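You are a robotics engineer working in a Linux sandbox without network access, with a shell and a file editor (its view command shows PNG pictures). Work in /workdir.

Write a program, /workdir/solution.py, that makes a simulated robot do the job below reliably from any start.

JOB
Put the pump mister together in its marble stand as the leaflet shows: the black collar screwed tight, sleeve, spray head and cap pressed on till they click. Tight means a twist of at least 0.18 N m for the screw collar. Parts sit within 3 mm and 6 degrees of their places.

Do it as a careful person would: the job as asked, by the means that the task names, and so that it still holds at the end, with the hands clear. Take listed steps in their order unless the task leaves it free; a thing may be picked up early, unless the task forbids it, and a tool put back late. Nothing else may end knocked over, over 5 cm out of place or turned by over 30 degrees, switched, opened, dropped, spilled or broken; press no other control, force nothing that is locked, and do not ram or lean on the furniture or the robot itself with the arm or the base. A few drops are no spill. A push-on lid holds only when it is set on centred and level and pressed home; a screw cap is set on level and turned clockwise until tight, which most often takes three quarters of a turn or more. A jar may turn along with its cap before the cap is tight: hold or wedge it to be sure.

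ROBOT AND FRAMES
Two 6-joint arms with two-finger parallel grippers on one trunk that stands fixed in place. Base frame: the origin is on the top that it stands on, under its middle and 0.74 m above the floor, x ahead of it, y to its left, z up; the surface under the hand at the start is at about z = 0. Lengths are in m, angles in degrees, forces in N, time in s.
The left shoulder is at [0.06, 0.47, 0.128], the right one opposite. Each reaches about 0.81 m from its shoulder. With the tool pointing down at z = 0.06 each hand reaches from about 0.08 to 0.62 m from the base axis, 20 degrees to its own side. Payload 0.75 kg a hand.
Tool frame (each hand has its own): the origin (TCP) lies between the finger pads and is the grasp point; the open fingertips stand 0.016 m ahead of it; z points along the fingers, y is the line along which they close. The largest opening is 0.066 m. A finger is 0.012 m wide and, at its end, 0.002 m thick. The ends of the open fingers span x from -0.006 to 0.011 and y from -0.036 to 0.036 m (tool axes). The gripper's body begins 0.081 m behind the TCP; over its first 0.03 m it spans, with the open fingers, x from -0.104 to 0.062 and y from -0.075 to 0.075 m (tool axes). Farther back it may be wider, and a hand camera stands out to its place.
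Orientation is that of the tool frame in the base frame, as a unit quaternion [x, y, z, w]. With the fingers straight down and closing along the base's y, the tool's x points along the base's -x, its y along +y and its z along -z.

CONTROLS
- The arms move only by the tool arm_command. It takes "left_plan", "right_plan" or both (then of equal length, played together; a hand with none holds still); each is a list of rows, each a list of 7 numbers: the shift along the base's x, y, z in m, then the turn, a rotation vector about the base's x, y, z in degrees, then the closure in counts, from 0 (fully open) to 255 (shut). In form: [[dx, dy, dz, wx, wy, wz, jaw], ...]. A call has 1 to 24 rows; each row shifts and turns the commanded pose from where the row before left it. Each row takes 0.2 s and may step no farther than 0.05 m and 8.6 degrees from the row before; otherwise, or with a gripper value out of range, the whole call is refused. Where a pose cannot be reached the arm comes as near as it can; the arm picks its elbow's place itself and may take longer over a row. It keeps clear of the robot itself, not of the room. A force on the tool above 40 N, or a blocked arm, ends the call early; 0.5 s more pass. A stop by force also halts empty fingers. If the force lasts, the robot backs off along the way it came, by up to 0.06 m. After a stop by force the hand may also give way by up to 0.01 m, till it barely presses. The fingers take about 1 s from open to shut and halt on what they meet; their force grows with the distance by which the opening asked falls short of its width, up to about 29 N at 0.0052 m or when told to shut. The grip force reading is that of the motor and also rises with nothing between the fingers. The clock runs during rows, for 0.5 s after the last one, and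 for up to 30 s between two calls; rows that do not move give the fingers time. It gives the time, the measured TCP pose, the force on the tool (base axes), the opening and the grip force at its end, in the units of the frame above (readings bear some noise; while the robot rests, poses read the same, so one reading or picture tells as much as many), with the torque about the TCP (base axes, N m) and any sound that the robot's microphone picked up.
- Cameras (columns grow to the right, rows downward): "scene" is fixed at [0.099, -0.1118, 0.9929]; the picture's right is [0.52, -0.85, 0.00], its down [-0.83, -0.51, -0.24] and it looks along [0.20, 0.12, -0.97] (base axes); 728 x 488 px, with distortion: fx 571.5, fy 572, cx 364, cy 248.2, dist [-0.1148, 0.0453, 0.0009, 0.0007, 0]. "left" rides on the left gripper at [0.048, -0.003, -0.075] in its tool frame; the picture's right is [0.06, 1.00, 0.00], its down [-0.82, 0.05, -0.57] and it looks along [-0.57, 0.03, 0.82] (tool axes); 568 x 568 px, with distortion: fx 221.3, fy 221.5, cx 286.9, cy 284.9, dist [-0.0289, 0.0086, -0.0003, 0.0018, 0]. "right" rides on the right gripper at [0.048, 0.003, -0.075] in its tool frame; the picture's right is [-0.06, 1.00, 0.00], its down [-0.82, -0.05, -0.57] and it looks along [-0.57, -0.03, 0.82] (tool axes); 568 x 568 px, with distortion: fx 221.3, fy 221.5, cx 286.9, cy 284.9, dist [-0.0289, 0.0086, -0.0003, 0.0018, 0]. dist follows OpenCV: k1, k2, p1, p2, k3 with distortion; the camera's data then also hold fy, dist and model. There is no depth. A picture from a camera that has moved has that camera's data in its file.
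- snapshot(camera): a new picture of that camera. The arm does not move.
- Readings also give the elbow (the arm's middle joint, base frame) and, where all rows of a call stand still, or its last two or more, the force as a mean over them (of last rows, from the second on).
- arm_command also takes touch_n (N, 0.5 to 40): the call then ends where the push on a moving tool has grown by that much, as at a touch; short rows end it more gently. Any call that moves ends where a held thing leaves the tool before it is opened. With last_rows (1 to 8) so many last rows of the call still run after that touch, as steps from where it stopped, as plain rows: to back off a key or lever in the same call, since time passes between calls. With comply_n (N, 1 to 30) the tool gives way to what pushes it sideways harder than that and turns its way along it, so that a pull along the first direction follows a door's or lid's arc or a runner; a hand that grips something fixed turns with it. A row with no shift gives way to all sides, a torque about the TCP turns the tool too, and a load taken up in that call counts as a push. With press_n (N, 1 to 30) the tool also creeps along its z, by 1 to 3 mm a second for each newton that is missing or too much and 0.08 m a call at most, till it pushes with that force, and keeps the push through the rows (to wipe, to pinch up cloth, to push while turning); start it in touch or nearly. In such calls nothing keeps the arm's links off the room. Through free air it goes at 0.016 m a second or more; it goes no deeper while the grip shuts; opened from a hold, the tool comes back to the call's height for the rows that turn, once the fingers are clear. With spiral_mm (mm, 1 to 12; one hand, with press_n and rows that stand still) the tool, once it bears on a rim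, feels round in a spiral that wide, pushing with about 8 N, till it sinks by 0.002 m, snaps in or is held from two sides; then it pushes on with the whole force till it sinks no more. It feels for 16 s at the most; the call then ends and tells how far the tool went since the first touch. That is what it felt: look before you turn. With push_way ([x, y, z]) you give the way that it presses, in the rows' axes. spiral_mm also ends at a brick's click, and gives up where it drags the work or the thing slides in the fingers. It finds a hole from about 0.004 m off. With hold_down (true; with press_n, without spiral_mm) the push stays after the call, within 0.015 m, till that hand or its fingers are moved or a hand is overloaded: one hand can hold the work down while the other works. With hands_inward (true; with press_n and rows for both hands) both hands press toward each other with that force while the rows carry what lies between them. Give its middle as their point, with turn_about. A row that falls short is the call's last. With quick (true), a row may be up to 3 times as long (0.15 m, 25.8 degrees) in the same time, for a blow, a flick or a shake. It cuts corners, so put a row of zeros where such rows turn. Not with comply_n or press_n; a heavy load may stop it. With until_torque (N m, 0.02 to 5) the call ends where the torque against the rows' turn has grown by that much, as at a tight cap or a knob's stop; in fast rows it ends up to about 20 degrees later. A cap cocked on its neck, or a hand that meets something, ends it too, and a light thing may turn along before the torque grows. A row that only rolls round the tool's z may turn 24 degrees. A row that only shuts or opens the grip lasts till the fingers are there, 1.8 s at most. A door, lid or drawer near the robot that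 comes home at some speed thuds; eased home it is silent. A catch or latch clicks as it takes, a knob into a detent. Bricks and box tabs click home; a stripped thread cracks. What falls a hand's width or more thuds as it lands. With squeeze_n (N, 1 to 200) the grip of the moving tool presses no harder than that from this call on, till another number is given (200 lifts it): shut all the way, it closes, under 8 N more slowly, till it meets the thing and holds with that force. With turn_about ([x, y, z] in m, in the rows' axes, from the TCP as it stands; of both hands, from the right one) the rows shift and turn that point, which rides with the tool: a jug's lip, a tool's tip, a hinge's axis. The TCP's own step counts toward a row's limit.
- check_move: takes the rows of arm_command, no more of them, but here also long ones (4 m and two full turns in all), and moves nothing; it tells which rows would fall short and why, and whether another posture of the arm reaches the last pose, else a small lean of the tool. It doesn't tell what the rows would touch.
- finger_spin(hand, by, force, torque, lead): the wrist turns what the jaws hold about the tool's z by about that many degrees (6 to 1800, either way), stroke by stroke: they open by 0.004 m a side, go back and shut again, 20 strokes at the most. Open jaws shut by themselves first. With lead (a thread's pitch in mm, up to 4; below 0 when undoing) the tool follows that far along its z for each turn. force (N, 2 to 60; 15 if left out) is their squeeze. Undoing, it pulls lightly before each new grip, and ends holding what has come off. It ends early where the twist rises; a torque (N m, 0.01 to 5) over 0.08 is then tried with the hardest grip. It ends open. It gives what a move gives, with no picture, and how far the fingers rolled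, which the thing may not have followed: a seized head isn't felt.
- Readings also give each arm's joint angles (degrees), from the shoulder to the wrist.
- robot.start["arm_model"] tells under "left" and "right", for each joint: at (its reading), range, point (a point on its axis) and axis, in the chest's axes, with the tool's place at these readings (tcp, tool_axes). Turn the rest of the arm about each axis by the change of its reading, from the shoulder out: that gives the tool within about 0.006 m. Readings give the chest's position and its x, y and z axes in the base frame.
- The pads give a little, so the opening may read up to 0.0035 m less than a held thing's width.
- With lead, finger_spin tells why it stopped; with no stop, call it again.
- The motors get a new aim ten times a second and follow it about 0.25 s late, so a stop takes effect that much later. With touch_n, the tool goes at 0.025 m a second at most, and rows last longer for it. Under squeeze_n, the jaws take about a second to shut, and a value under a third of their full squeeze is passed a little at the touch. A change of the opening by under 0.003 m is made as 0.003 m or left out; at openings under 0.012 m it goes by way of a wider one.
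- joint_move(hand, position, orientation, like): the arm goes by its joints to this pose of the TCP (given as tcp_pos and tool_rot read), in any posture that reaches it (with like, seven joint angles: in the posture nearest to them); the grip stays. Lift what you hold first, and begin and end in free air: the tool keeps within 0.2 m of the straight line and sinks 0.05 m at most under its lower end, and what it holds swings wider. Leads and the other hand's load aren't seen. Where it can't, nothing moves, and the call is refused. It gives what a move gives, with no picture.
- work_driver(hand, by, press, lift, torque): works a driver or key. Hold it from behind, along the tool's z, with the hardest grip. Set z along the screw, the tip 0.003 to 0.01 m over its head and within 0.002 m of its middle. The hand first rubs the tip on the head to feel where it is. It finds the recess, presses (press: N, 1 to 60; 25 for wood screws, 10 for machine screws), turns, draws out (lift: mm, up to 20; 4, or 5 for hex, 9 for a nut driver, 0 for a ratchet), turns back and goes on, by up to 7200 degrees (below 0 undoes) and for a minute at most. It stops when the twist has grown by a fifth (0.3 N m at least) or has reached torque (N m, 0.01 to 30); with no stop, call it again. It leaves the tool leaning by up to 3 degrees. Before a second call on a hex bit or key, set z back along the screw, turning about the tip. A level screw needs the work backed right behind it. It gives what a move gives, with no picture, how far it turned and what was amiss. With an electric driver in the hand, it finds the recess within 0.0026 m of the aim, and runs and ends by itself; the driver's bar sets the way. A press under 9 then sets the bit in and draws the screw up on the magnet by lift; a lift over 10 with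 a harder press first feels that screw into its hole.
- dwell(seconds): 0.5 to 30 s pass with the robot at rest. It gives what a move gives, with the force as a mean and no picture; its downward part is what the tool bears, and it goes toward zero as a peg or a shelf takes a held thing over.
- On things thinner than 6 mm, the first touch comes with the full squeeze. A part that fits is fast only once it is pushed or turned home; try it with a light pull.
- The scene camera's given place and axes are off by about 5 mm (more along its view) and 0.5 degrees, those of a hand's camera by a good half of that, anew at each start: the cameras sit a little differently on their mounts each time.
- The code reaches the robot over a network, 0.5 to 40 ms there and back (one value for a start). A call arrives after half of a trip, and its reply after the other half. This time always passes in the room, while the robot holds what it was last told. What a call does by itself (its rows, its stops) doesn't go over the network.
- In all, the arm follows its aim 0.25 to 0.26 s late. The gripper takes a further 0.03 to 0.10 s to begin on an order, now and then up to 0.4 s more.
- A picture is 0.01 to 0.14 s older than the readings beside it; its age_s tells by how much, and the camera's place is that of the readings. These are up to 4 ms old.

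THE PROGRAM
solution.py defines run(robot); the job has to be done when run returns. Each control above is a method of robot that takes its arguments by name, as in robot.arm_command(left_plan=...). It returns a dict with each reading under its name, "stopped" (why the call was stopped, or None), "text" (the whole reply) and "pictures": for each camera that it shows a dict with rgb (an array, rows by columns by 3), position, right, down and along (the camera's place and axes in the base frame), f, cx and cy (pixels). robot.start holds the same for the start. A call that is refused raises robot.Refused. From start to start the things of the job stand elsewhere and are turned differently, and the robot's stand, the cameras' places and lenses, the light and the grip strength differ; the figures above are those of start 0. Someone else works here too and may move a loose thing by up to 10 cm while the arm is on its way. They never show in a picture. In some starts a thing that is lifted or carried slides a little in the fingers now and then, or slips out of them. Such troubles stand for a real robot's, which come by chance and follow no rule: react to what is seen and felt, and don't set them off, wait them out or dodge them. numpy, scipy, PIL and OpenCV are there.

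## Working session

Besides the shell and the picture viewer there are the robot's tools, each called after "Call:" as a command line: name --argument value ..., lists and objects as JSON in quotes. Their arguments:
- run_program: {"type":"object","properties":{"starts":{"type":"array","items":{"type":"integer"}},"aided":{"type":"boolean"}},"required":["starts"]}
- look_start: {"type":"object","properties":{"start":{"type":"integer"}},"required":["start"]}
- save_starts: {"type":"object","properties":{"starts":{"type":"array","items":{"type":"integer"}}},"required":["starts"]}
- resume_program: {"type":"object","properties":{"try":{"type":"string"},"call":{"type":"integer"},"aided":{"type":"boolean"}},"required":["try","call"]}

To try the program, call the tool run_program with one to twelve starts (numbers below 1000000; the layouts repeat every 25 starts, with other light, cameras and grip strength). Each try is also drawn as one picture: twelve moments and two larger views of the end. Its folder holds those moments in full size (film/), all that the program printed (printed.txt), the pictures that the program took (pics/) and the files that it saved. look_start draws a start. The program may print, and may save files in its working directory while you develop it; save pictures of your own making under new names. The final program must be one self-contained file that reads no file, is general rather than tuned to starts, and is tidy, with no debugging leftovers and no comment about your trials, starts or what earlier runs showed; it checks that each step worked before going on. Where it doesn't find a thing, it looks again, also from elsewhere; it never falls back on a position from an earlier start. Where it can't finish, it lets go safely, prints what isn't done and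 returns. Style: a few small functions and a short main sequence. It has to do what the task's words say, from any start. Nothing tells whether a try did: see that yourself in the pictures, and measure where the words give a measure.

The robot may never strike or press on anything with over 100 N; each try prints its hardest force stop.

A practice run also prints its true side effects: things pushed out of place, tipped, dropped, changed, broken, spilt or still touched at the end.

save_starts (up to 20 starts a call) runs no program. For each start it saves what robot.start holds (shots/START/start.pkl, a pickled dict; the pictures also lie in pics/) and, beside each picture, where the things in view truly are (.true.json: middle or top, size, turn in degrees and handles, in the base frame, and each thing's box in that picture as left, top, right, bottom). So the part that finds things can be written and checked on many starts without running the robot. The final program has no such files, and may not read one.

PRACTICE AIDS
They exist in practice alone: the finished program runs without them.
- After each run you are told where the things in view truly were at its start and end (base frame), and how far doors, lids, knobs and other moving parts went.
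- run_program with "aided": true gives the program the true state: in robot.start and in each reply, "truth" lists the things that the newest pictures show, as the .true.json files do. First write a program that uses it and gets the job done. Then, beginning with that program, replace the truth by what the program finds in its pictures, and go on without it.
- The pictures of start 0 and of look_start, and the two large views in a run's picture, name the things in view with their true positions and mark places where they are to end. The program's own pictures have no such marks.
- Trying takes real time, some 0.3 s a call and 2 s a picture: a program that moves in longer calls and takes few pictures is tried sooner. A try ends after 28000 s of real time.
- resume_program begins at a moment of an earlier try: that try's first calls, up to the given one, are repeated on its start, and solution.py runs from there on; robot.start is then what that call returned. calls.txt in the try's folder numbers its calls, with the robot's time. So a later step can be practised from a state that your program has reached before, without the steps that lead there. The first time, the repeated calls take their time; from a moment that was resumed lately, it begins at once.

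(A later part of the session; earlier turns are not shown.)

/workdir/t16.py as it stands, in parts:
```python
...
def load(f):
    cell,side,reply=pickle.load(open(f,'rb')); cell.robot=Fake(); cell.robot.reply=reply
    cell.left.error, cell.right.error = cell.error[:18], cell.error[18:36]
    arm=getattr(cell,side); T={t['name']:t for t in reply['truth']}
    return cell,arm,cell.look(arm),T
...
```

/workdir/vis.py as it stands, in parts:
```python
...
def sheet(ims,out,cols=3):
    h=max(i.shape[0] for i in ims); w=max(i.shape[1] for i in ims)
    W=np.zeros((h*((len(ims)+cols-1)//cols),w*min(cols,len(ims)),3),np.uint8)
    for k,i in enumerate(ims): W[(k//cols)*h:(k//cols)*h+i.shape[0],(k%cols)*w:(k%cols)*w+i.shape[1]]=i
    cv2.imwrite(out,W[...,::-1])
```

```bash
cd /workdir; cat tracer.py ed.py summ.py last.py t16.py t17.py t18.py off.py build.py; ls ms | wc -l; ls runs
```

```text
"""dev tracing of the built solution"""
from common import *
import functools
CELL=[None]
def n(): c=CELL[0]; return len(c.robot.log)-1+getattr(c,'off',0)
def truth(part):
    t=CELL[0].robot.truth.get(NAMES[part.name.split()[-1]]); 
    return '' if not t else f"| T {[round(x*1000) for x in t['centre']]} foot {round(t['foot_top_z'][0]*1000)} tilt {t['tilt']}"
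def state(arm):
    c=CELL[0]; p=arm.load
    if not p: return f'F {arm.push} gap {arm.gap*1000:.1f}'
    return f'{p.name} off {(p.pose-place_of(c,p))[:3,3]/MM} lean {p.pose[:2,2]/DEG} F {arm.push} gap {arm.gap*1000:.1f}'+(' CLICK' if arm.clicked else '')
def save(cell,tag):
    for a in cell.arms: a.reply={k:v for k,v in a.reply.items() if k!='pictures'}
    cell.at=n(); pickle.dump(cell,open(f'ck_{cell.at}.pkl','wb'))
def restore(robot,path):
    cell=pickle.load(open(path,'rb')); cell.robot=robot; cell.off=cell.at
    cell.left.error, cell.right.error = cell.error[:18], cell.error[18:36]
    for a in cell.arms: a.robot=robot
    for t,new in zip(cell.parts,make_parts()):
        for k,v in vars(new).items():
            if k not in('pose','done','fast'): setattr(t,k,v)
    cell.stand.shape=STAND; cell.holder.shape=HOLDER
    CELL[0]=cell; return cell
def hook(name,after=None,before=None,owner=None):
    owner=owner or S; f=getattr(owner,name)
    @functools.wraps(f)
    def g(*a,**k):
        b=before(*a,**k) if before else None
        r=f(*a,**k)
        if after: after(r,b,*a,**k)
        return r
    setattr(owner,name,g)
LAST={}
def shot(tag,part,views,work=()):
    ims=[]
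    for v in views:
        c=carry(part.pose,Z*(part.shape.height/2 if part.name!='pump' else .05)); u=np.round(v.project(c)); h=int(221*max(.035,part.shape.radius*2.4,part.shape.height*.55)/norm(c-v.eye))
        im=overlay(part.shape,part.pose,v,400,c,h)
        for t in work: dots(im,t.shape,t.pose,v,u,h,400)
        ims+=[im]
    if hasattr(CELL[0].robot,'_r'): vis.sheet(ims,f'v{n():03d}_{tag}.png',len(ims))
def install():
    hook('__init__',after=lambda r,b,c,robot: CELL.__setitem__(0,c),owner=Cell)
    hook('fit',after=lambda r,b,cell,parts,views,*a: LAST.update(fit=r,views=views,parts=parts))
    hook('choose_pose',after=lambda r,b,*a: LAST.update(choose=r))
    def found(r,b,cell):
        print(n(),'found, tour',cell.tours,'stand',cell.stand.pose[:2,3]/MM,round(heading(cell.stand.pose[:3,0])/DEG,1))
        for p in cell.todo(): print('    ',p.name,None if p.pose is None else (p.centre/MM).round(0),None if p.pose is None else round(np.arccos(p.pose[2,2].clip(-1,1))/DEG),truth(p))
    hook('find_parts',after=found,before=lambda cell: cell.tours and save(cell,''))
    hook('advance',before=lambda cell,part: (save(cell,''),print(n(),'== advance',part.name,'clock',cell.right.reply['clock'])))
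    hook('plan_transfer',after=lambda r,b,cell,part,goal: print('    plan',r[0].side,'pitch',round(np.arctan2(-r[1][0,2],-r[1][2,2])/DEG),'goal' if r[2] is goal else f'stopover {r[2][:3,3]/MM} up {r[2][2,2]:.0f}'))
    hook('grasp',before=lambda c,a,p,h: p.centre,after=lambda r,b,c,a,p,h: print(n(),'grasp share %.2f'%LAST['fit'][0],'moved',(p.centre-b)/MM,'hold err',(carry(a.hold,Z*p.grip*MM)-carry(h,Z*p.grip*MM))/MM,'gap',round(a.gap*1000,1),'grip',a.reply[a.side+'_finger_force']))
    def work(r,b,c,a): LAST.update(anchor=LAST['fit'][0],view=r,shift=(c.stand.pose-c.fixture('stand'))[:3,3]/MM)
    hook('look_at_work',after=work)
    def meas(r,b,c,a):
        d=difference(a.load.pose,b); print(n(),'measured %.2f anchor %.2f'%(LAST['choose'][0],LAST['anchor']),LAST['shift'],'d',d[:3]/MM,d[3:]/DEG,state(a),truth(a.load)); shot('m',a.load,[LAST['view']],c.work())
    hook('measure_hold',before=lambda c,a: a.load.pose,after=meas)
    def low(r,b,a,at):
        f=[x[2][a.side+'_ft_force'][2] for x in a.robot.log[b:]]; print(n(),'lowered',state(a),'steps',len(f),'free max',max(f[:-3] or [0]))
    hook('lower',before=lambda a,at: len(a.robot.log),after=low)
    def play(r,b,a,rows,**o):
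        if 'spiral_mm' in o: print(n(),'SPIRAL',o['spiral_mm'],state(a),a.reply['stopped'] and a.reply['stopped'][30:90],[v for k,v in a.reply.items() if 'went' in k])
        if 'until_torque' in o: LAST['turned']=LAST.get('turned',0)+(a.q[5]-b)/DEG
        if a.reply.get('heard') not in(None,'snap'): print(n(),'HEARD',a.reply['heard'])
    hook('play',before=lambda a,*r,**o: a.q[5],after=play,owner=Arm)
    hook('press_home',after=lambda r,b,a: print(n(),'pressed',state(a)))
    hook('screw_tight',after=lambda r,b,a: print(n(),'tight',a.twist,'turned',round(LAST.pop('turned',0)),state(a)))
    def seen(r,b,c,p,views):
        at=LAST['choose'][2]; print(n(),'seen',p.name,r,'%.2f'%LAST['choose'][0],'anchor %.2f'%LAST.get('anchor',0),(at-place_of(c,p))[:3,3]/MM,truth(p))
        P=p.pose; p.pose=at; shot('s',p,views,c.work()[:-1]); p.pose=P
    hook('check_seat',after=seen)
    def premeas(c,a):
        if not hasattr(c.robot,'_r'): return
        for x in c.arms: x.reply={k:v for k,v in x.reply.items() if k!='pictures'}
        c.at=n(); pickle.dump((c,a.side),open(f'ms_{n()+1}.pkl','wb'))
    hook('measure_hold',before=premeas)
    hook('set_down',before=lambda c,a,at: a.load,after=lambda r,b,c,a,at: print(n(),'set down',b.centre/MM))
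    def tr(self,*a):
        Exception.__init__(self,*a); print(n(),'TROUBLE',a[0],'| last fit %.2f choose %.2f'%(LAST.get('fit',[0])[0],LAST.get('choose',[0])[0]))
        try: shot('t',LAST['parts'][-1],LAST['views'])
        except Exception: pass
    Trouble.__init__=tr
def go(robot,ck=None):
    install()
    def main(robot):
        if ck is None: return S.run(robot)
        cell=restore(robot,ck); S.assemble(cell); S.clear_hands(cell)
    harness.wrap(robot,main)
def sub(f,a,b):
    f='/workdir/src/'+f; s=open(f).read(); assert s.count(a)==1,(f,a,s.count(a)); open(f,'w').write(s.replace(a,b))
def span(f,a,b,new):
    f='/workdir/src/'+f; s=open(f).read(); assert s.count(a)==1,(f,a,s.count(a)); i=s.index(a); j=s.index(b,i+1) if b else len(s); open(f,'w').write(s[:i]+new+s[j:])
import sys,glob,re
for d in sorted(glob.glob(f'/workdir/runs/{sys.argv[1]}*'),key=lambda d:int(d.split('start')[1])):
    L=open(d+'/dev.txt').read().split('\n'); print('---',d.split('/')[-1],[l for l in L if l.startswith(('Not done','calls'))])
    part=''; k=0
    for l in L:
        if '== advance' in l: part=l.split('advance ')[1].split(' clock')[0]
        o=None
        if 'TROUBLE' in l or 'HEARD' in l or 'Error' in l or 'Traceback' in l: o=l[:150]
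        elif 'SPIRAL' in l: o=l[:75]+' '+l[-32:]
        elif 'plan' in l and 'stopover' in l: o='    '+part+l[3:60]
        elif re.match(r'\d+ measured',l):
            d=[float(x) for x in re.search(r' d \[(.*?)\]',l).group(1).split()]
            if float(l.split()[2])<.4 or max(map(abs,d))>2.5: o=l[:200]
        elif ' seen ' in l and 'False' in l and float(re.search(r'False (\S+)',l).group(1))>.3: o=l[:150]
        elif re.match(r'\d+ tight',l) and not 1000<int(l.split()[4])<1200: o=l[:100]
        if o:
            k+=1
            if k<int(sys.argv[2] if len(sys.argv)>2 else 14): print(o)
from common import *
run=glob.glob(f'runs/{sys.argv[1]}')[0]; log=pickle.load(open(run+'/log.pkl','rb')); side=sys.argv[2]; prev=None
for i,(n,kw,r) in list(enumerate(log))[int(sys.argv[3]):int(sys.argv[4]) if len(sys.argv)>4 else None]:
    if side+'_tcp_pos' in r and (side+'_plan' in kw or n!='arm_command'):
        rows=np.array(kw.get(side+'_plan',[[0]*7])); p=np.array(r[side+'_tcp_pos'])*1000; q=np.array(r[side+'_joint angles'])[[0,1,3,5]]
        if prev is None: prev=p,q
        with np.printoptions(precision=1): print(i,n[:4],len(rows),rows[:,:3].sum(0)*1000,'->',p-prev[0],'z',round(p[2]),'dq',q-prev[1],r[side+'_ft_force'],(r['stopped'] or '')[:60])
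        prev=p,q
    else: print(i,n,kw.get('camera',''))
from off import *
def load(f):
    cell,side,reply=pickle.load(open(f,'rb')); cell.robot=Fake(); cell.robot.reply=reply
    cell.left.error, cell.right.error = cell.error[:18], cell.error[18:36]
    arm=getattr(cell,side); T={t['name']:t for t in reply['truth']}
    return cell,arm,cell.look(arm),T
def measure(cell,arm,view,doubt,camera,withstand=False):
    work=cell.work(); top=work[-1]; P0=top.pose
    if withstand and top is not cell.stand: work=[cell.stand]+work
    a=fit(cell,work,[view],(8,6,4,3,2),np.array(doubt),view.camera if camera else None)[0]
    part=arm.load; pad,held=arm.tool()@shift(Z*(16.5-part.bite)*MM),part.pose; res=[]
    for slides,sway in (((0,),part.sway),((0,3,6,10),5)):
        poses=[raised(pad,-slide*MM)@turn(Y,side*sway*DEG)@inv(pad)@held for slide in slides for side in (0,-1,1)]
        res.append(choose_pose(cell,part,[view],poses,np.array([0.7,0.5,0.7,0.2,sway,0.5]),pad))
        if not WIDE: break
    return a,(top.pose-P0)[:3,3]/MM,res,held
WIDE=False
OPT={'cam':([1.5,1.5,.2,.01,.01,.01],True),'iso':([1.5,1.5,1.5,.01,.01,.01],False),'flat':([1.5,1.5,.5,.01,.01,1],False),'isoS':([1.5,1.5,1.5,.01,.01,.5],False,True),'flatS':([1.5,1.5,.5,.01,.01,.5],False,True)}
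if __name__=='__main__':
  E={k:[] for k in OPT}
  for f in sorted(glob.glob('ms/*.pkl')):
    if '029_start11' in f and int(f[:-4].split('_')[-1])>400: continue
    line=''
    for k,o in OPT.items():
        cell,arm,view,T=load(f); part=arm.load; top=cell.work()[-1]
        a,s,res,held=measure(cell,arm,view,*o)
        ref=[T[n] for n in (NAMES['sleeve'] if part.name in('spray head','cap') else NAMES['bottle'] if part.name!='bottle' else NAMES['stand'],) if n in T]
        t=T.get(NAMES[part.name.split()[-1]])
        if not ref or not t: continue
        refp=cell.parts[4] if part.name in('spray head','cap') else cell.parts[0] if part.name!='bottle' else cell.stand
        c=lambda p,at: carry(at,Z*(p.shape.outline[0,0]+p.shape.height/2))
        e=((c(part,res[0][2])-c(refp,refp.pose))-(np.array(t['centre'])-ref[0]['centre']))/MM
        E[k].append(e); line+=f' | {res[0][0]:.2f} '+' '.join(f'{x:4.1f}' for x in e)
    print(f[7:-4].ljust(12),part.name[-6:].ljust(6),f'{np.degrees(np.arccos(-arm.tool()[2,2])):3.0f}',line)
  for k in E: print(k,np.sqrt(np.mean(np.square(E[k]),0)),np.median(np.abs(E[k]),0))
import t16
from t16 import *
t16.WIDE=True
ims=[]
for f in sys.argv[1:]:
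    cell,arm,view,T=load(f'ms/029_start{f}.pkl'); part=arm.load
    a,s,res,held=measure(cell,arm,view,*OPT['flat']); c=part.centre
    for at in (held,res[0][2],res[1][2]): ims.append(overlay(part.shape,at,view,330,c,34 if 'head' in part.name else None))
    print(f,[ (round(r[0],2),round(r[1],1),(inv(arm.tool())@r[2]-inv(arm.tool())@held)[:3,3]/MM) for r in res])
vis.sheet(ims,'v/a.png',6)
from t16 import *
OPTS={'a':[.7,.5,.7],'b':[1,1,1],'c':[1.5,1.5,1],'d':[1.5,1.5,.5]}
E={k:[] for k in OPTS}
for f in sorted(glob.glob('ms/*.pkl'),key=lambda f:load(f)[1].load.name):
    if '029_start11' in f and int(f[:-4].split('_')[-1])>380: continue
    cell,arm,view,T=load(f); part=arm.load; line=''
    fit(cell,cell.work(),[view],(8,6,4,3,2),np.array([1.5,1.5,.5,.01,.01,1]))
    pad,held=arm.tool()@shift(Z*(16.5-part.bite)*MM),part.pose
    refp=cell.parts[4] if part.name in('spray head','cap') else cell.parts[0] if part.name!='bottle' else cell.stand
    ref=T.get(NAMES[refp.name]); t=T.get(NAMES[part.name.split()[-1]])
    if not ref or not t: continue
    c=lambda p,at: carry(at,Z*(p.shape.outline[0,0]+p.shape.height/2))
    for k,o in OPTS.items():
        sway=part.sway
        poses=[pad@turn(Y,side*sway*DEG)@inv(pad)@held for side in (0,-1,1)]
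        s,ev,at=choose_pose(cell,part,[view],poses,np.array([*o,0.2,sway,0.5]),pad)
        e=((c(part,at)-c(refp,refp.pose))-(np.array(t['centre'])-ref['centre']))/MM
        if np.arccos(-arm.tool()[2,2])<.9 and '0_53' not in f: E[k].append(e)
        line+=f' | {s:.2f} '+' '.join(f'{x:4.1f}' for x in e)+f' t{np.degrees(np.arccos(at[2,2])):.0f}'
    print(f[12:-4].ljust(7),part.name[-6:].ljust(6),f'{np.degrees(np.arccos(-arm.tool()[2,2])):3.0f}',t['tilt'],line)
for k in E: print(k,np.sqrt(np.mean(np.square(E[k]),0)),np.median(np.abs(E[k]),0))
from common import *
import tracer
class Fake:
    Refused=Exception
    def snapshot(s,camera): return s.reply
LOGS={}
def log_of(run):
    if run not in LOGS: LOGS.clear(); LOGS[run]=pickle.load(open(f'/workdir/runs/{run}/log.pkl','rb'))
    return LOGS[run]
def at(run,ck):
    r=Fake(); r.log=[0]; cell=tracer.restore(r,f'/workdir/runs/{run}/ck_{ck}.pkl'); r.truth={}; return cell
def views_of(cell,run,a,b,off=0):
    out=[]; log=log_of(run)
    for n,kw,r in log[:b-off+1]:
        for t in r.get('truth') or []: cell.robot.truth[t['name']]=t
    for n,kw,r in log[a-off:b-off+1]:
        if 'left_tcp_pos' in r:
            for arm in cell.arms: arm.read(r)
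        if n=='snapshot' and kw['camera']!='scene':
            cell.robot.reply=r; out.append(cell.look(getattr(cell,kw['camera'])))
    return out
def true(cell,part): return cell.robot.truth[NAMES[part.name.split()[-1]]]
import glob
def source():
    return ''.join(open(f).read() for f in sorted(glob.glob('/workdir/src/*.py')))
def load(name='sol'):
    import types,sys
    open('/workdir/built.py','w').write(source()) if open('/workdir/built.py').read()!=source() else None
    m=types.ModuleType(name); sys.modules[name]=m
    exec(compile(source(),'/workdir/built.py','exec'),m.__dict__)
    return m
121
003_start14
004_start5
005_start5
006_start5
006_start6
006_start7
007_start0
007_start11
007_start3
008_start0
008_start11
009_start14
009_start16
009_start23
009_start29
009_start33
009_start7
009_start9
010_start0
010_start5
011_start5
012_start5
013_start5
014_start5
015_start5
016_start5
017_start5
018_start5
019_start5
020_start5
021_start5
022_start5
023_start5
024_start5
025_start5
026_start5
027_start5
028_start0
028_start1
028_start11
028_start3
029_start0
029_start1
029_start11
029_start14
029_start16
029_start3
030_start1
030_start10
030_start11
030_start12
030_start2
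030_start4
030_start6
030_start7
030_start8
030_start9
```

View /workdir/start0/pics/000_scene.png

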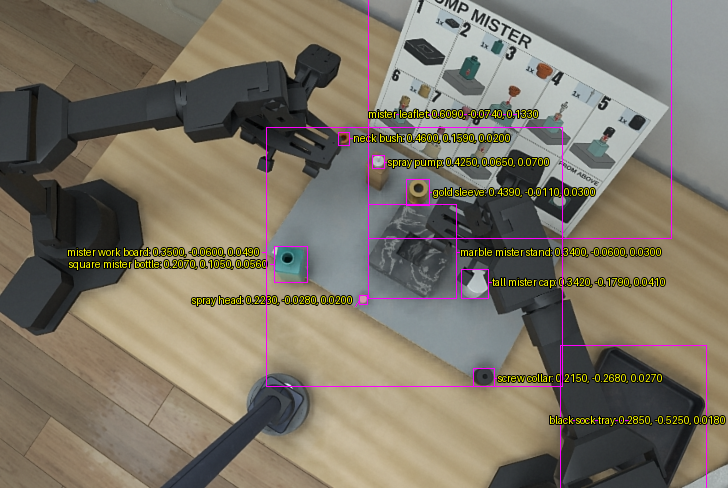

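```bash
cd /workdir; cat common.py harness.py trace.py vis.py; python3 summ.py 030 8; head -60 runs/030_start8/dev.txt
```

```text
import build,pickle,numpy as np,time,cv2,harness,vis,os,sys,glob
S=build.load(); globals().update({k:v for k,v in S.__dict__.items() if not k.startswith('__')})
np.set_printoptions(precision=2,suppress=True,linewidth=170)
NAMES={'bottle':"square mister bottle",'bush':"neck bush",'pump':"spray pump",'collar':"screw collar",'sleeve':"gold sleeve",'head':"spray head",'cap':"tall mister cap",'stand':"marble mister stand"}
def overlay(sh,T,V,size=300,c=None,h=None):
    c=carry(T,sh.middle) if c is None else c
    u=V.project(c); h=h or int(max(15,221*max(sh.height,2*sh.radius)*.85/np.linalg.norm(c-V.eye)))
    u=np.round(u); im=cv2.resize(cv2.getRectSubPix(V.rgb,(2*h+1,2*h+1),tuple(u)),(size,size),interpolation=cv2.INTER_CUBIC)
    im=(255*np.clip(im/np.percentile(im,99.5),0,1)**.7).astype(np.uint8)
    dots(im,sh,T,V,u,h,size)
    return im
def dots(im,sh,T,V,u,h,size):
    p,o,t,ol,ho=sh.edges(carry(inv(T),V.eye)); px=(V.project(carry(T,p))-u+h+.5)*size/(2*h+1)-.5
    for q,a,b in zip(px,ol,ho): cv2.circle(im,tuple(int(round(x)) for x in q),1,(0,255,0) if a else (0,255,255) if b else (255,0,0),-1)
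SURVEYS=sorted(glob.glob('/workdir/runs/00[79]_start*'))
import sys,pickle,time,traceback,io,contextlib
sys.path.insert(0,'/workdir')
import numpy as np
class Proxy:
    def __init__(s,robot):
        s._r=robot; s.start=robot.start; s.Refused=robot.Refused; s.log=[('start',{},robot.start)]; s.truth={}; s._t(robot.start)
    def _t(s,r):
        for t in r.get('truth') or []: s.truth[t['name']]=t
    def __getattr__(s,name):
        if name.startswith('__'): raise AttributeError(name)
        f=getattr(s._r,name)
        def call(**kw):
            try: r=f(**kw)
            except s.Refused as e:
                s.log.append((name,kw,{'refused':str(e)})); raise
            s.log.append((name,kw,r)); s._t(r)
            return r
        return call
    def __reduce__(s): return (type(None),())
class Done(BaseException): pass
class Replay:
    class Refused(Exception): pass
    def __init__(s,run,stop=None):
        s.all=pickle.load(open(run+'/log.pkl','rb')); s.start=s.all[0][2]; s.i=0; s.stop=stop; s.truth={}; s.log=s.all[:1]
    def __getattr__(s,name):
        if name.startswith('__'): raise AttributeError(name)
        def call(**kw):
            s.i+=1
            if s.i>=len(s.all) or (s.stop and s.i>s.stop): raise Done('end of log')
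            n,k,r=s.all[s.i]; s.log.append(s.all[s.i])
            if n!=name: raise Done(f'diverged at {s.i}: {n} vs {name}')
            if 'refused' in r: raise s.Refused(r['refused'])
            for t in r.get('truth') or []: s.truth[t['name']]=t
            return r
        return call
    def __reduce__(s): return (type(None),())
def wrap(robot,fn):
    p=Proxy(robot); out=open('dev.txt','w',buffering=1); t=time.time()
    try:
        with contextlib.redirect_stdout(out):
            try: fn(p)
            except Exception: traceback.print_exc(file=out)
            print('calls',len(p.log),'real',round(time.time()-t))
    finally:
        pickle.dump(p.log,open('log.pkl','wb'))
from off import *
tr=[]; out={}
sd=S.Arm.step_down
def spy(arm,*a):
    sd(arm,*a)
    if arm.load and ON[0]: p=arm.load; tr.append((*((p.pose-place_of(cell,p))[:3,3]/MM),arm.push,arm.clicked))
S.Arm.step_down=spy; ON=[0]
mh=S.measure_hold
def spy2(cell,arm):
    r=cell.robot; i=r.i+1
    for a in cell.arms: a.reply={k:v for k,v in a.reply.items() if k!='pictures'}
    pickle.dump((cell,arm.side,r.all[i][2]),open(f'/workdir/ms/{RUN}_{i}.pkl','wb')); ON[0]=0; mh(cell,arm); ON[0]=1
    p=arm.load; tr.append((*((p.pose-place_of(cell,p))[:3,3]/MM),arm.push,2))
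S.measure_hold=spy2
for RUN in sys.argv[1:]:
    r=harness.Replay(f'/workdir/runs/{RUN}')
    for ck in [int(l.split()[0]) for l in open(f'/workdir/runs/{RUN}/dev.txt') if '== advance' in l][:14]:
        r.i=ck; cell=tracer.restore(r,f'/workdir/runs/{RUN}/ck_{ck}.pkl'); p=cell.todo()[0]; tr=[]; ON[0]=0
        try: S.advance(cell,p)
        except (S.Trouble,harness.Done) as e: pass
        if tr: out[RUN,ck,p.name]=np.array(tr,float)
pickle.dump(out,open('traces.pkl','wb'))
import numpy as np, cv2, pickle
from scipy.spatial.transform import Rotation as Rot
class Cam:
    def __init__(s,p):
        s.rgb=p['rgb']; s.f=np.array([p['f'],p.get('fy',p['f'])]); s.c=np.array([p['cx'],p['cy']]); s.k=np.array(p.get('dist',np.zeros(5)))
        M=np.c_[p['right'],p['down'],p['along']]
        s.R=Rot.from_matrix(M).as_matrix(); s.t=np.array(p['position'],float)
    def proj(s,P,R=None,t=None):
        R=s.R if R is None else R; t=s.t if t is None else t
        q=(np.asarray(P)-t)@R
        z=np.maximum(q[...,2],1e-4)
        x=q[...,0]/z; y=q[...,1]/z
        r2=np.minimum(x*x+y*y,4.0); k=s.k
        g=1+k[0]*r2+k[1]*r2*r2+k[4]*r2**3
        return np.stack([x*g+2*k[2]*x*y+k[3]*(r2+2*x*x), y*g+k[2]*(r2+2*y*y)+2*k[3]*x*y],-1)*s.f+s.c
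    def ray(s,uv):
        K=np.array([[s.f[0],0,s.c[0]],[0,s.f[1],s.c[1]],[0,0,1]])
        n=cv2.undistortPointsIter(np.asarray(uv,float).reshape(-1,1,2),K,s.k,None,None,(3,20,1e-8)).reshape(-1,2)
        d=np.c_[n,np.ones(len(n))]@s.R.T
        return d/np.linalg.norm(d,axis=1,keepdims=True)
    def onz(s,uv,z):
        d=s.ray(uv); return s.t+d*((z-s.t[2])/d[:,2])[:,None]
def rect(cx,cy,sx,sy,z,n=60):
    c=np.array([[-1,-1],[1,-1],[1,1],[-1,1],[-1,-1]])*[sx/2,sy/2]+[cx,cy]
    P=np.concatenate([np.linspace(c[i],c[i+1],n) for i in range(4)])
    return np.c_[P,np.full(len(P),z)]
def circ(cx,cy,r,z,n=48):
    a=np.linspace(0,2*np.pi,n); return np.c_[cx+r*np.cos(a),cy+r*np.sin(a),np.full(n,z)]
def pics(run):
    log=pickle.load(open(run+'/log.pkl','rb')); out=[]; last=None
    for i,(n,kw,r) in enumerate(log):
        if 'left_tcp_pos' in r: last=r
        for c,p in (r.get('pictures') or {}).items(): out.append((i,c,p,last))
    return out
def draw(im,cam,P,col=(255,0,0),sc=1):
    uv=cam.proj(P); z=((P-cam.t)@cam.R)[:,2]
    for (u,v),zz in zip(uv,z):
        if zz>0.01 and abs(u)<3000 and abs(v)<3000: cv2.circle(im,(int(round((u+.5)*sc-.5)),int(round((v+.5)*sc-.5))),1 if sc>1 else 0,col,-1)
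def sheet(ims,out,cols=3):
    h=max(i.shape[0] for i in ims); w=max(i.shape[1] for i in ims)
    W=np.zeros((h*((len(ims)+cols-1)//cols),w*min(cols,len(ims)),3),np.uint8)
    for k,i in enumerate(ims): W[(k//cols)*h:(k//cols)*h+i.shape[0],(k%cols)*w:(k%cols)*w+i.shape[1]]=i
    cv2.imwrite(out,W[...,::-1])
--- 030_start1 ['Not done: nothing', 'calls 341 real 530']
--- 030_start2 ['Not done: nothing', 'calls 390 real 607']
55 measured 0.77 anchor 0.63 [-0.45  0.32 -0.14] d [ 0.5  -2.   -9.74] [-1.   -0.03  0.14] bottle off [ 0.08 -2.4  22.36] lean [-0.08  0.88] F 0.3 gap 42.9 | T [340, -60, 91] foot 47 tilt 2
78 TROUBLE the fingers met something on their way to the neck bush | last fit 0.86 choose 0.67
148 measured 0.39 anchor 0.56 [0.11 0.34 0.52] d [-0.86 -0.08 -0.01] [-0.8   0.69 -0.03] neck bush off [-1.54  0.45 17.27] lean [0.72 0.55] F 3.4 gap 21.1 | T [337, -61, 129] foot 120 tilt 2
--- 030_start4 ['Not done: nothing', 'calls 355 real 591']
    collar plan left pitch 0 stopover [238.04   1.3   12.  ] up 1
--- 030_start6 ['Not done: nothing', 'calls 348 real 568']
123 measured 0.45 anchor 0.71 [ 0.5  -1.28  0.2 ] d [ 0.98 -2.91  0.78] [-1.19 -0.72 -0.01] pump off [ 0.64 -0.15 89.75] lean [-0.38  0.77] F 4.4 gap 4.7 | T [340, -59, 180] foot 128 tilt 1
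295 SPIRAL 3 spray head off [0.21 1.68 2.11] lean [-0.59 -0.93] F 3.1 gap 1  com [[-0.0003, 0.0008, -0.005]]
--- 030_start7 ['Not done: nothing', 'calls 395 real 628']
    bottle plan left pitch -105 stopover [260.67  11.53  33.9 ] up 
139 measured 0.32 anchor 0.70 [-0.78 -0.82  0.28] d [-0.38 -1.61 -0.12] [ 0.   -0.19 -0.16] pump off [-0.56 -0.51 86.06] lean [ 0.03 -0.39] F 3.1 gap 4.5 | T [339, -59, 177] foot 125 tilt 0
    collar plan right pitch 53 stopover [233.84  -1.56  12.  ] up 1
298 SPIRAL 3 sleeve off [1.58 1.21 2.29] lean [-0.82 -0.72] F 4.3 gap 32.3  com [[0.0012, -0.0001, -0.0268]]
--- 030_start8 ['calls 276 real 490']
54 TROUBLE the bottle does not sit in the hand as it should | last fit 0.16 choose 0.37
59 TROUBLE the left arm was stopped in row 3 (left hand): the force on the tool passed its limit at 47 N (the readings are from after the stop); the c
63 TROUBLE the left arm was stopped in row 3 (left hand): the force on the tool passed its limit at 45 N (the readings are from after the stop); the c
67 TROUBLE the left arm was stopped in row 5 (left hand): the force on the tool passed its limit at 40 N (the readings are from after the stop); the c
71 TROUBLE the left arm was stopped in row 5 (left hand): the force on the tool passed its limit at 40 N (the readings are from after the stop); the c
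76 TROUBLE the left arm was stopped in row 4 (left hand): the force on the tool passed its limit at 40 N (the readings are from after the stop); the c
82 TROUBLE the left arm was stopped in row 3 (left hand): the force on the tool passed its limit at 40 N (the readings are from after the stop); the c
--- 030_start9 ['Not done: nothing', 'calls 676 real 1072']
67 SPIRAL 3 bottle off [-0.4   0.7   0.64] lean [-0.39 -0.18] F -0.6 gap 43 com [[-0.0005, 0.0002, -0.0201]]
117 measured 0.39 anchor 0.71 [-0.11  0.25  0.06] d [ 1.35 -2.97  0.01] [-1.57 -0.85  0.06] pump off [ 1.88 -2.44 89.66] lean [-0.74  1.18] F 3.9 gap 4.8 | T [342, -61, 180] foot 128 tilt 0
    collar plan right pitch 90 stopover [ 363.6  -245.48   26.3 ] u
    collar plan right pitch -37 stopover [ 374.21 -256.08   12.  ] 
177 TROUBLE the collar is no longer where it was | last fit 0.29 choose 0.72
    collar plan right pitch -37 stopover [ 374.21 -256.08   12.  ] 
282 SPIRAL 3 collar off [ 0.91  0.27 27.35] lean [-0.63 -1.15] F 11.6 gap 2 2 None [[0.0, -0.0005, -0.0008]]
--- 030_start10 ['Not done: spray head, cap', 'calls 633 real 938']
112 measured 0.34 anchor 0.71 [-0.27  0.97  0.08] d [ 2.11 -1.8   0.14] [-0.83 -0.56 -0.08] pump off [ 3.37 -3.16 89.88] lean [-0.54  0.36] F 5.4 gap 4.8 | T [342, -62, 181] foot 129 tilt 1
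284 TROUBLE the spray head did not click | last fit 0.31 choose 0.80
336 seen spray head False 0.44 anchor 0.59 [-0.84 -0.95 -2.09] | T [336, -62, 148] foot 135 tilt 50
336 TROUBLE the spray head is not to be seen | last fit 0.02 choose 0.02
385 seen spray head False 0.44 anchor 0.59 [ 0.07 -0.53 -2.14] | T [336, -62, 148] foot 135 tilt 50
385 TROUBLE the spray head is not to be seen | last fit 0.14 choose 0.14
434 seen spray head False 0.34 anchor 0.59 [-0.63 -0.47 -2.65] | T [336, -62, 148] foot 135 tilt 50
--- 030_start11 ['Not done: nothing', 'calls 552 real 819']
78 TROUBLE the fingers did not close on the neck bush | last fit 0.83 choose 0.65
    collar plan right pitch 53 stopover [232.92   1.67  12.  ] up 1
    spray head plan left pitch -135 stopover [227.26  -3.98  19.2 ] up 
    spray head plan left pitch 53 stopover [232.92   1.67  12.  ] up 1
393 TROUBLE the fingers met something on their way to the spray head | last fit 0.61 choose 0.67
    spray head plan left pitch 53 stopover [232.92   1.67  12.  ] up 1
--- 030_start12 ['Not done: nothing', 'calls 390 real 600']
62 SPIRAL 3 bottle off [1.84 0.32 0.03] lean [-3.21  0.35] F -0.7 gap 42.9  omm [[-0.0017, 0.0012, -0.0201]]
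118 measured 0.33 anchor 0.69 [ 0.77 -0.87  0.11] d [ 0.56 -2.65  0.1 ] [-0.84 -0.69 -0.16] pump off [ 1.4  -0.49 88.07] lean [-0.37  0.12] F 4.2 gap 4.7 | T [342, -60, 179] foot 127 tilt 0
158 TROUBLE the collar is no longer where it was | last fit 0.00 choose 0.69
36 found, tour 1 stand [342.34 -64.05] -0.7
     bottle [310. 242.  22.] 90 | T [303, 250, 22] foot 0 tilt 90
     neck bush [481. -77.  22.] 0 | T [480, -71, 20] foot 12 tilt 0
     pump [429.  60.  91.] 0 | T [425, 65, 70] foot 18 tilt 0
     collar [ 248. -248.   27.] 0 | T [248, -245, 27] foot 12 tilt 0
     sleeve [438. -28.  29.] 0 | T [434, -23, 30] foot 12 tilt 0
     spray head [309.  56.  20.] 0 | T [305, 59, 20] foot 12 tilt 0
     cap [ 379. -239.   40.] 0 | T [380, -235, 41] foot 12 tilt 0
36 == advance bottle clock 29.0
    plan left pitch 53 goal
47 grasp share 0.52 moved [1.59 1.23 0.05] hold err [0.11 0.   1.37] gap 43.0 grip 32.3
54 TROUBLE the bottle does not sit in the hand as it should | last fit 0.16 choose 0.37
Looking again, because the bottle does not sit in the hand as it should.
59 TROUBLE the left arm was stopped in row 3 (left hand): the force on the tool passed its limit at 47 N (the readings are from after the stop); the commanded pose is now the measured one | last fit 0.16 choose 0.37
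Looking again, because the left arm was stopped in row 3 (left hand): the force on the tool passed its limit at 47 N (the readings are from after the stop); the commanded pose is now the measured one.
63 TROUBLE the left arm was stopped in row 3 (left hand): the force on the tool passed its limit at 45 N (the readings are from after the stop); the commanded pose is now the measured one | last fit 0.16 choose 0.37
Looking again, because the left arm was stopped in row 3 (left hand): the force on the tool passed its limit at 45 N (the readings are from after the stop); the commanded pose is now the measured one.
67 TROUBLE the left arm was stopped in row 5 (left hand): the force on the tool passed its limit at 40 N (the readings are from after the stop); the commanded pose is now the measured one | last fit 0.16 choose 0.37
Looking again, because the left arm was stopped in row 5 (left hand): the force on the tool passed its limit at 40 N (the readings are from after the stop); the commanded pose is now the measured one.
71 TROUBLE the left arm was stopped in row 5 (left hand): the force on the tool passed its limit at 40 N (the readings are from after the stop); the commanded pose is now the measured one | last fit 0.16 choose 0.37
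Looking again, because the left arm was stopped in row 5 (left hand): the force on the tool passed its limit at 40 N (the readings are from after the stop); the commanded pose is now the measured one.
76 TROUBLE the left arm was stopped in row 4 (left hand): the force on the tool passed its limit at 40 N (the readings are from after the stop); the commanded pose is now the measured one | last fit 0.16 choose 0.37
Looking again, because the left arm was stopped in row 4 (left hand): the force on the tool passed its limit at 40 N (the readings are from after the stop); the commanded pose is now the measured one.
82 TROUBLE the left arm was stopped in row 3 (left hand): the force on the tool passed its limit at 40 N (the readings are from after the stop); the commanded pose is now the measured one | last fit 0.16 choose 0.37
Looking again, because the left arm was stopped in row 3 (left hand): the force on the tool passed its limit at 40 N (the readings are from after the stop); the commanded pose is now the measured one.
87 TROUBLE the left arm was stopped in row 3 (left hand): the force on the tool passed its limit at 40 N (the readings are from after the stop); the commanded pose is now the measured one | last fit 0.16 choose 0.37
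Looking again, because the left arm was stopped in row 3 (left hand): the force on the tool passed its limit at 40 N (the readings are from after the stop); the commanded pose is now the measured one.
92 TROUBLE the left arm was stopped in row 4 (left hand): the force on the tool passed its limit at 40 N (the readings are from after the stop); the commanded pose is now the measured one | last fit 0.16 choose 0.37
Looking again, because the left arm was stopped in row 4 (left hand): the force on the tool passed its limit at 40 N (the readings are from after the stop); the commanded pose is now the measured one.
97 TROUBLE the left arm was stopped in row 4 (left hand): the force on the tool passed its limit at 40 N (the readings are from after the stop); the commanded pose is now the measured one | last fit 0.16 choose 0.37
Looking again, because the left arm was stopped in row 4 (left hand): the force on the tool passed its limit at 40 N (the readings are from after the stop); the commanded pose is now the measured one.
103 TROUBLE the left arm was stopped in row 3 (left hand): the force on the tool passed its limit at 40 N (the readings are from after the stop); the commanded pose is now the measured one | last fit 0.16 choose 0.37
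Looking again, because the left arm was stopped in row 3 (left hand): the force on the tool passed its limit at 40 N (the readings are from after the stop); the commanded pose is now the measured one.
109 TROUBLE the left arm was stopped in row 2 (left hand): the force on the tool passed its limit at 40 N (the readings are from after the stop); the commanded pose is now the measured one | last fit 0.16 choose 0.37
Looking again, because the left arm was stopped in row 2 (left hand): the force on the tool passed its limit at 40 N (the readings are from after the stop); the commanded pose is now the measured one.
115 TROUBLE the left arm was stopped in row 2 (left hand): the force on the tool passed its limit at 40 N (the readings are from after the stop); the commanded pose is now the measured one | last fit 0.16 choose 0.37
Looking again, because the left arm was stopped in row 2 (left hand): the force on the tool passed its limit at 40 N (the readings are from after the stop); the commanded pose is now the measured one.
121 lowered bottle off [-77.21 107.04  46.69] lean [-41.02 -40.  ] F 31.3 gap 43.0 steps 1 free max 0
121 TROUBLE something is in the way where the bottle was to be put down | last fit 0.16 choose 0.37
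Looking again, because something is in the way where the bottle was to be put down.
127 lowered bottle off [-77.52 107.88  46.07] lean [-40.73 -40.29] F 33.7 gap 43.0 steps 1 free max 0
127 TROUBLE something is in the way where the bottle was to be put down | last fit 0.16 choose 0.37
Looking again, because something is in the way where the bottle was to be put down.
133 TROUBLE the left arm was stopped in row 2 (left hand): the force on the tool passed its limit at 40 N (the readings are from after the stop); the commanded pose is now the measured one | last fit 0.16 choose 0.37
Looking again, because the left arm was stopped in row 2 (left hand): the force on the tool passed its limit at 40 N (the readings are from after the stop); the commanded pose is now the measured one.
139 lowered bottle off [-77.67 106.7   45.59] lean [-41.33 -39.68] F 35.9 gap 43.0 steps 1 free max 0
139 TROUBLE something is in the way where the bottle was to be put down | last fit 0.16 choose 0.37
Looking again, because something is in the way where the bottle was to be put down.
145 lowered bottle off [-79.04 106.46  45.6 ] lean [-41.06 -39.96] F 35.4 gap 43.0 steps 1 free max 0
145 TROUBLE something is in the way where the bottle was to be put down | last fit 0.16 choose 0.37
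Looking again, because something is in the way where the bottle was to be put down.
151 lowered bottle off [-76.04 108.7   45.79] lean [-40.65 -40.37] F 30.9 gap 43.0 steps 1 free max 0
151 TROUBLE something is in the way where the bottle was to be put down | last fit 0.16 choose 0.37
Looking again, because something is in the way where the bottle was to be put down.
156 TROUBLE the left arm was stopped in row 4 (left hand): the force on the tool passed its limit at 40 N (the readings are from after the stop); the commanded pose is now the measured one | last fit 0.16 choose 0.37
Looking again, because the left arm was stopped in row 4 (left hand): the force on the tool passed its limit at 40 N (the readings are from after the stop); the commanded pose is now the measured one.
161 TROUBLE the left arm was stopped in row 4 (left hand): the force on the tool passed its limit at 40 N (the readings are from after the stop); the commanded pose is now the measured one | last fit 0.16 choose 0.37
Looking again, because the left arm was stopped in row 4 (left hand): the force on the tool passed its limit at 40 N (the readings are from after the stop); the commanded pose is now the measured one.
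167 lowered bottle off [-78.13 107.51  44.69] lean [-41.06 -39.96] F 32.7 gap 43.0 steps 1 free max 0
167 TROUBLE something is in the way where the bottle was to be put down | last fit 0.16 choose 0.37
```

```bash
cd /workdir; ls runs/030_start8 runs/030_start8/pics runs/030_start8/film | head -80; python3 - <<'E'
from common import *
log=pickle.load(open('runs/030_start8/log.pkl','rb'))
for i in range(36,58):
    n,kw,r=log[i]
    t=[x for x in r.get('truth') or [] if 'bottle' in x['name']]
    print(i,n,len(kw.get('left_plan',[])),r.get('clock'),r.get('left_tcp_pos'),r.get('left_finger_gap'),r.get('left_ft_force'),r.get('left_ft_torque'),r.get('heard'),t and {k:t[0][k] for k in t[0] if k in('centre','tilt','turn','size','foot_top_z')}, list((r.get('pictures') or {}).keys()))
E
```

```text
runs/030_start8:
calls.txt
ck_36.pkl
dev.txt
film
film.png
log.pkl
ms_54.pkl
pics
printed.txt
solution.py
v054_t.png
v059_t.png
v063_t.png
v067_t.png
v071_t.png
v076_t.png
v082_t.png
v087_t.png
v092_t.png
v097_t.png
v103_t.png
v109_t.png
v115_t.png
v121_t.png
v127_t.png
v133_t.png
v139_t.png
v145_t.png
v151_t.png
v156_t.png
v161_t.png
v167_t.png
v173_t.png
v179_t.png
v185_t.png
v191_t.png
v197_t.png
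v203_t.png
v209_t.png
v215_t.png
v221_t.png
v227_t.png
v233_t.png
v239_t.png
v245_t.png
v251_t.png
v257_t.png
v263_t.png
v269_t.png
v275_t.png

runs/030_start8/film:
00_0s.png
01_23s.png
02_42s.png
03_74s.png
04_105s.png
05_128s.png
06_161s.png
07_190s.png
08_238s.png
09_296s.png
10_347s.png
11_417s.png

runs/030_start8/pics:
000_left.json
000_left.png
000_right.json
000_right.png
000_scene.json
000_scene.png
004_right.json
004_right.png
006_right.json
006_right.png
009_right.json
009_right.png
011_right.json
36 snapshot 0 None None None None None None {'centre': [0.303, 0.25, 0.022], 'size': [0.044, 0.044, 0.087], 'tilt': 90, 'foot_top_z': [0.0, 0.044]} ['scene']
37 arm_command 0 74.3 [0.1667, 0.3313, 0.229] 0.066 [0.5, -0.8, -0.1] [-0.04, -0.11, 0.03] None {'centre': [0.303, 0.25, 0.022], 'size': [0.044, 0.044, 0.087], 'tilt': 90, 'foot_top_z': [0.0, 0.044]} []
38 arm_command 3 75.8 [0.1665, 0.3313, 0.229] 0.06 [-0.7, -0.7, -1.3] [-0.09, -0.11, 0.04] None {'centre': [0.303, 0.25, 0.022], 'size': [0.044, 0.044, 0.087], 'tilt': 90, 'foot_top_z': [0.0, 0.044]} []
39 arm_command 24 81.2 [0.2504, 0.2515, 0.111] 0.06 [1.2, -0.2, 3.2] [0.07, 0.15, -0.15] None {'centre': [0.303, 0.25, 0.022], 'size': [0.044, 0.044, 0.087], 'tilt': 90, 'foot_top_z': [0.0, 0.044]} []
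40 arm_command 10 83.7 [0.298, 0.2688, 0.07] 0.06 [0.8, 0.6, 3.3] [-0.03, 0.14, -0.21] None {'centre': [0.303, 0.25, 0.022], 'size': [0.044, 0.044, 0.087], 'tilt': 90, 'foot_top_z': [0.0, 0.044]} []
41 snapshot 0 None None None None None None {'centre': [0.303, 0.25, 0.022], 'size': [0.044, 0.044, 0.087], 'tilt': 90, 'foot_top_z': [0.0, 0.044]} ['left']
42 arm_command 9 86.2 [0.3005, 0.267, 0.0478] 0.06 [-0.2, 0.0, 3.3] [-0.04, 0.12, -0.18] None {'centre': [0.303, 0.25, 0.022], 'size': [0.044, 0.044, 0.087], 'tilt': 90, 'foot_top_z': [0.0, 0.044]} []
43 arm_command 9 88.5 [0.2997, 0.2669, 0.0372] 0.06 [1.2, 0.3, 3.6] [-0.1, 0.11, -0.17] None {'centre': [0.303, 0.25, 0.022], 'size': [0.044, 0.044, 0.087], 'tilt': 90, 'foot_top_z': [0.0, 0.044]} []
44 arm_command 7 90.4 [0.3006, 0.2672, 0.0314] 0.06 [0.5, -0.1, 3.0] [-0.1, 0.14, -0.16] None {'centre': [0.303, 0.25, 0.022], 'size': [0.044, 0.044, 0.087], 'tilt': 90, 'foot_top_z': [0.0, 0.044]} []
45 arm_command 5 92.0 [0.3014, 0.2668, 0.0278] 0.06 [1.5, 0.3, 3.5] [-0.06, 0.14, -0.17] None {'centre': [0.303, 0.25, 0.022], 'size': [0.044, 0.044, 0.087], 'tilt': 90, 'foot_top_z': [0.0, 0.044]} []
46 arm_command 4 93.3 [0.3011, 0.2675, 0.0258] 0.06 [0.4, 0.7, 3.3] [-0.08, 0.13, -0.14] None {'centre': [0.303, 0.25, 0.022], 'size': [0.044, 0.044, 0.087], 'tilt': 90, 'foot_top_z': [0.0, 0.044]} []
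47 arm_command 3 94.8 [0.3015, 0.2677, 0.0256] 0.043 [3.3, -0.4, 3.3] [-0.05, 0.12, -0.22] None {'centre': [0.304, 0.25, 0.022], 'size': [0.044, 0.044, 0.087], 'tilt': 90, 'foot_top_z': [0.0, 0.044]} []
48 arm_command 18 99.0 [0.3019, 0.2674, 0.0737] 0.043 [-0.6, -0.9, -4.8] [0.03, -0.16, 0.12] None {'centre': [0.305, 0.248, 0.073], 'size': [0.044, 0.044, 0.087], 'tilt': 91, 'foot_top_z': [0.05, 0.096]} []
49 arm_command 24 104.7 [0.3904, 0.1009, 0.1683] 0.043 [-4.8, 7.3, -2.6] [-0.19, -0.02, 0.0] None {'centre': [0.411, 0.096, 0.142], 'size': [0.044, 0.044, 0.087], 'tilt': 44, 'foot_top_z': [0.091, 0.192]} []
50 arm_command 15 108.2 [0.3498, -0.0461, 0.1279] 0.043 [-0.3, -1.9, 1.8] [0.11, 0.11, 0.17] None {'centre': [0.377, -0.06, 0.122], 'size': [0.044, 0.044, 0.087], 'tilt': 80, 'foot_top_z': [0.093, 0.15]} []
51 arm_command 4 109.5 [0.3501, -0.0477, 0.117] 0.043 [-1.1, 1.3, 2.6] [0.1, 0.12, 0.22] None {'centre': [0.377, -0.062, 0.11], 'size': [0.044, 0.044, 0.087], 'tilt': 80, 'foot_top_z': [0.081, 0.139]} []
52 arm_command 2 110.5 [0.3504, -0.048, 0.116] 0.043 [-0.3, -0.8, 2.3] [0.1, 0.1, 0.22] None {'centre': [0.377, -0.062, 0.109], 'size': [0.044, 0.044, 0.087], 'tilt': 80, 'foot_top_z': [0.08, 0.138]} []
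53 arm_command 2 111.4 [0.3502, -0.0476, 0.113] 0.043 [-1.1, 0.4, 2.1] [0.11, 0.1, 0.15] None {'centre': [0.377, -0.062, 0.106], 'size': [0.044, 0.044, 0.087], 'tilt': 80, 'foot_top_z': [0.077, 0.135]} []
54 snapshot 0 None None None None None None {'centre': [0.377, -0.062, 0.106], 'size': [0.044, 0.044, 0.087], 'tilt': 80, 'foot_top_z': [0.077, 0.135]} ['left']
55 arm_command 5 113.1 [0.3503, -0.0476, 0.1128] 0.043 [-0.2, -0.2, 1.1] [0.0, 0.08, 0.02] None {'centre': [0.377, -0.062, 0.106], 'size': [0.044, 0.044, 0.087], 'tilt': 80, 'foot_top_z': [0.077, 0.135]} []
56 arm_command 8 115.3 [0.3506, -0.0467, 0.1245] 0.043 [0.1, -1.3, -5.5] [-0.14, -0.05, -0.17] None {'centre': [0.378, -0.06, 0.118], 'size': [0.044, 0.044, 0.087], 'tilt': 81, 'foot_top_z': [0.089, 0.148]} []
57 arm_command 24 120.8 [0.2285, 0.0151, 0.1729] 0.0428 [-2.9, 15.2, -3.8] [-0.13, -0.11, -0.07] None {'centre': [0.229, 0.014, 0.131], 'size': [0.044, 0.044, 0.087], 'tilt': 16, 'foot_top_z': [0.082, 0.179]} []
```

```bash
cd /workdir; python3 - <<'E'
from common import *
log=pickle.load(open('runs/030_start8/log.pkl','rb'))
ims=[log[i][2]['pictures']['left']['rgb'] for i in (41,54)]
vis.sheet(ims,'v/a.png',2)
for i in range(46,60):
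    n,kw,r=log[i]
    if 'left_tcp_pos' not in r: continue
    t=[x for x in r.get('truth') or [] if 'bottle' in x['name']][0]
    R=Rotation.from_quat(r['left_tool_rot']).as_matrix()
    print(i,'z',R[:,2],'y',R[:,1],'centre in tool',R.T@(np.array(t['centre'])-r['left_tcp_pos'])*1000,t['tilt'],[ (x['name'],x['centre'],x['tilt']) for x in r['truth'] if 'pump' in x['name']])
print(t)
E
```

```text
46 z [ 0.04 -0.61 -0.79] y [-1.   -0.09  0.01] centre in tool [11.68 -0.42 13.7 ] 90 [('spray pump', [0.425, 0.065, 0.07], 0)]
47 z [ 0.05 -0.61 -0.79] y [-1.   -0.1   0.01] centre in tool [11.95 -0.83 13.75] 90 [('spray pump', [0.425, 0.065, 0.07], 0)]
48 z [ 0.05 -0.61 -0.79] y [-1.   -0.09  0.01] centre in tool [15.16 -1.38 12.44] 91 [('spray pump', [0.425, 0.065, 0.07], 0)]
49 z [ 0.37  0.06 -0.93] y [-0.44  0.89 -0.12] centre in tool [ -5.39 -10.3   31.7 ] 44 [('spray pump', [0.425, 0.065, 0.07], 0)]
50 z [ 0.8   0.06 -0.6 ] y [-0.02  1.    0.06] centre in tool [-12.15 -14.89  24.47] 80 [('spray pump', [0.425, 0.064, 0.07], 0)]
51 z [ 0.8   0.06 -0.6 ] y [-0.02  1.    0.07] centre in tool [-11.24 -15.3   24.84] 80 [('spray pump', [0.425, 0.064, 0.07], 0)]
52 z [ 0.8   0.05 -0.6 ] y [-0.02  1.    0.06] centre in tool [-11.03 -14.96  24.64] 80 [('spray pump', [0.425, 0.064, 0.07], 0)]
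53 z [ 0.8   0.06 -0.6 ] y [-0.02  1.    0.07] centre in tool [-11.18 -15.39  24.75] 80 [('spray pump', [0.425, 0.064, 0.07], 0)]
55 z [ 0.8   0.06 -0.6 ] y [-0.02  1.    0.07] centre in tool [-11.21 -15.38  24.58] 80 [('spray pump', [0.425, 0.064, 0.07], 0)]
56 z [ 0.8   0.07 -0.6 ] y [-0.02  1.    0.08] centre in tool [-12.04 -14.41  24.84] 81 [('spray pump', [0.425, 0.064, 0.07], 0)]
57 z [ 0.38  0.5  -0.78] y [ 0.74 -0.67 -0.06] centre in tool [-26.52   3.79  32.24] 16 [('spray pump', [0.425, 0.064, 0.07], 0)]
58 z [ 0.42  0.48 -0.77] y [ 0.73 -0.68 -0.03] centre in tool [-28.46   2.77  30.75] 16 [('spray pump', [0.425, 0.064, 0.07], 0)]
59 z [ 0.43  0.48 -0.77] y [ 0.73 -0.68 -0.02] centre in tool [-29.19   2.95  29.62] 15 [('spray pump', [0.425, 0.064, 0.07], 0)]
{'name': 'square mister bottle', 'centre': [0.23, 0.013, 0.059], 'size': [0.044, 0.044, 0.087], 'yaw': 46.0, 'tilt': 15, 'foot_top_z': [0.012, 0.107]}
```

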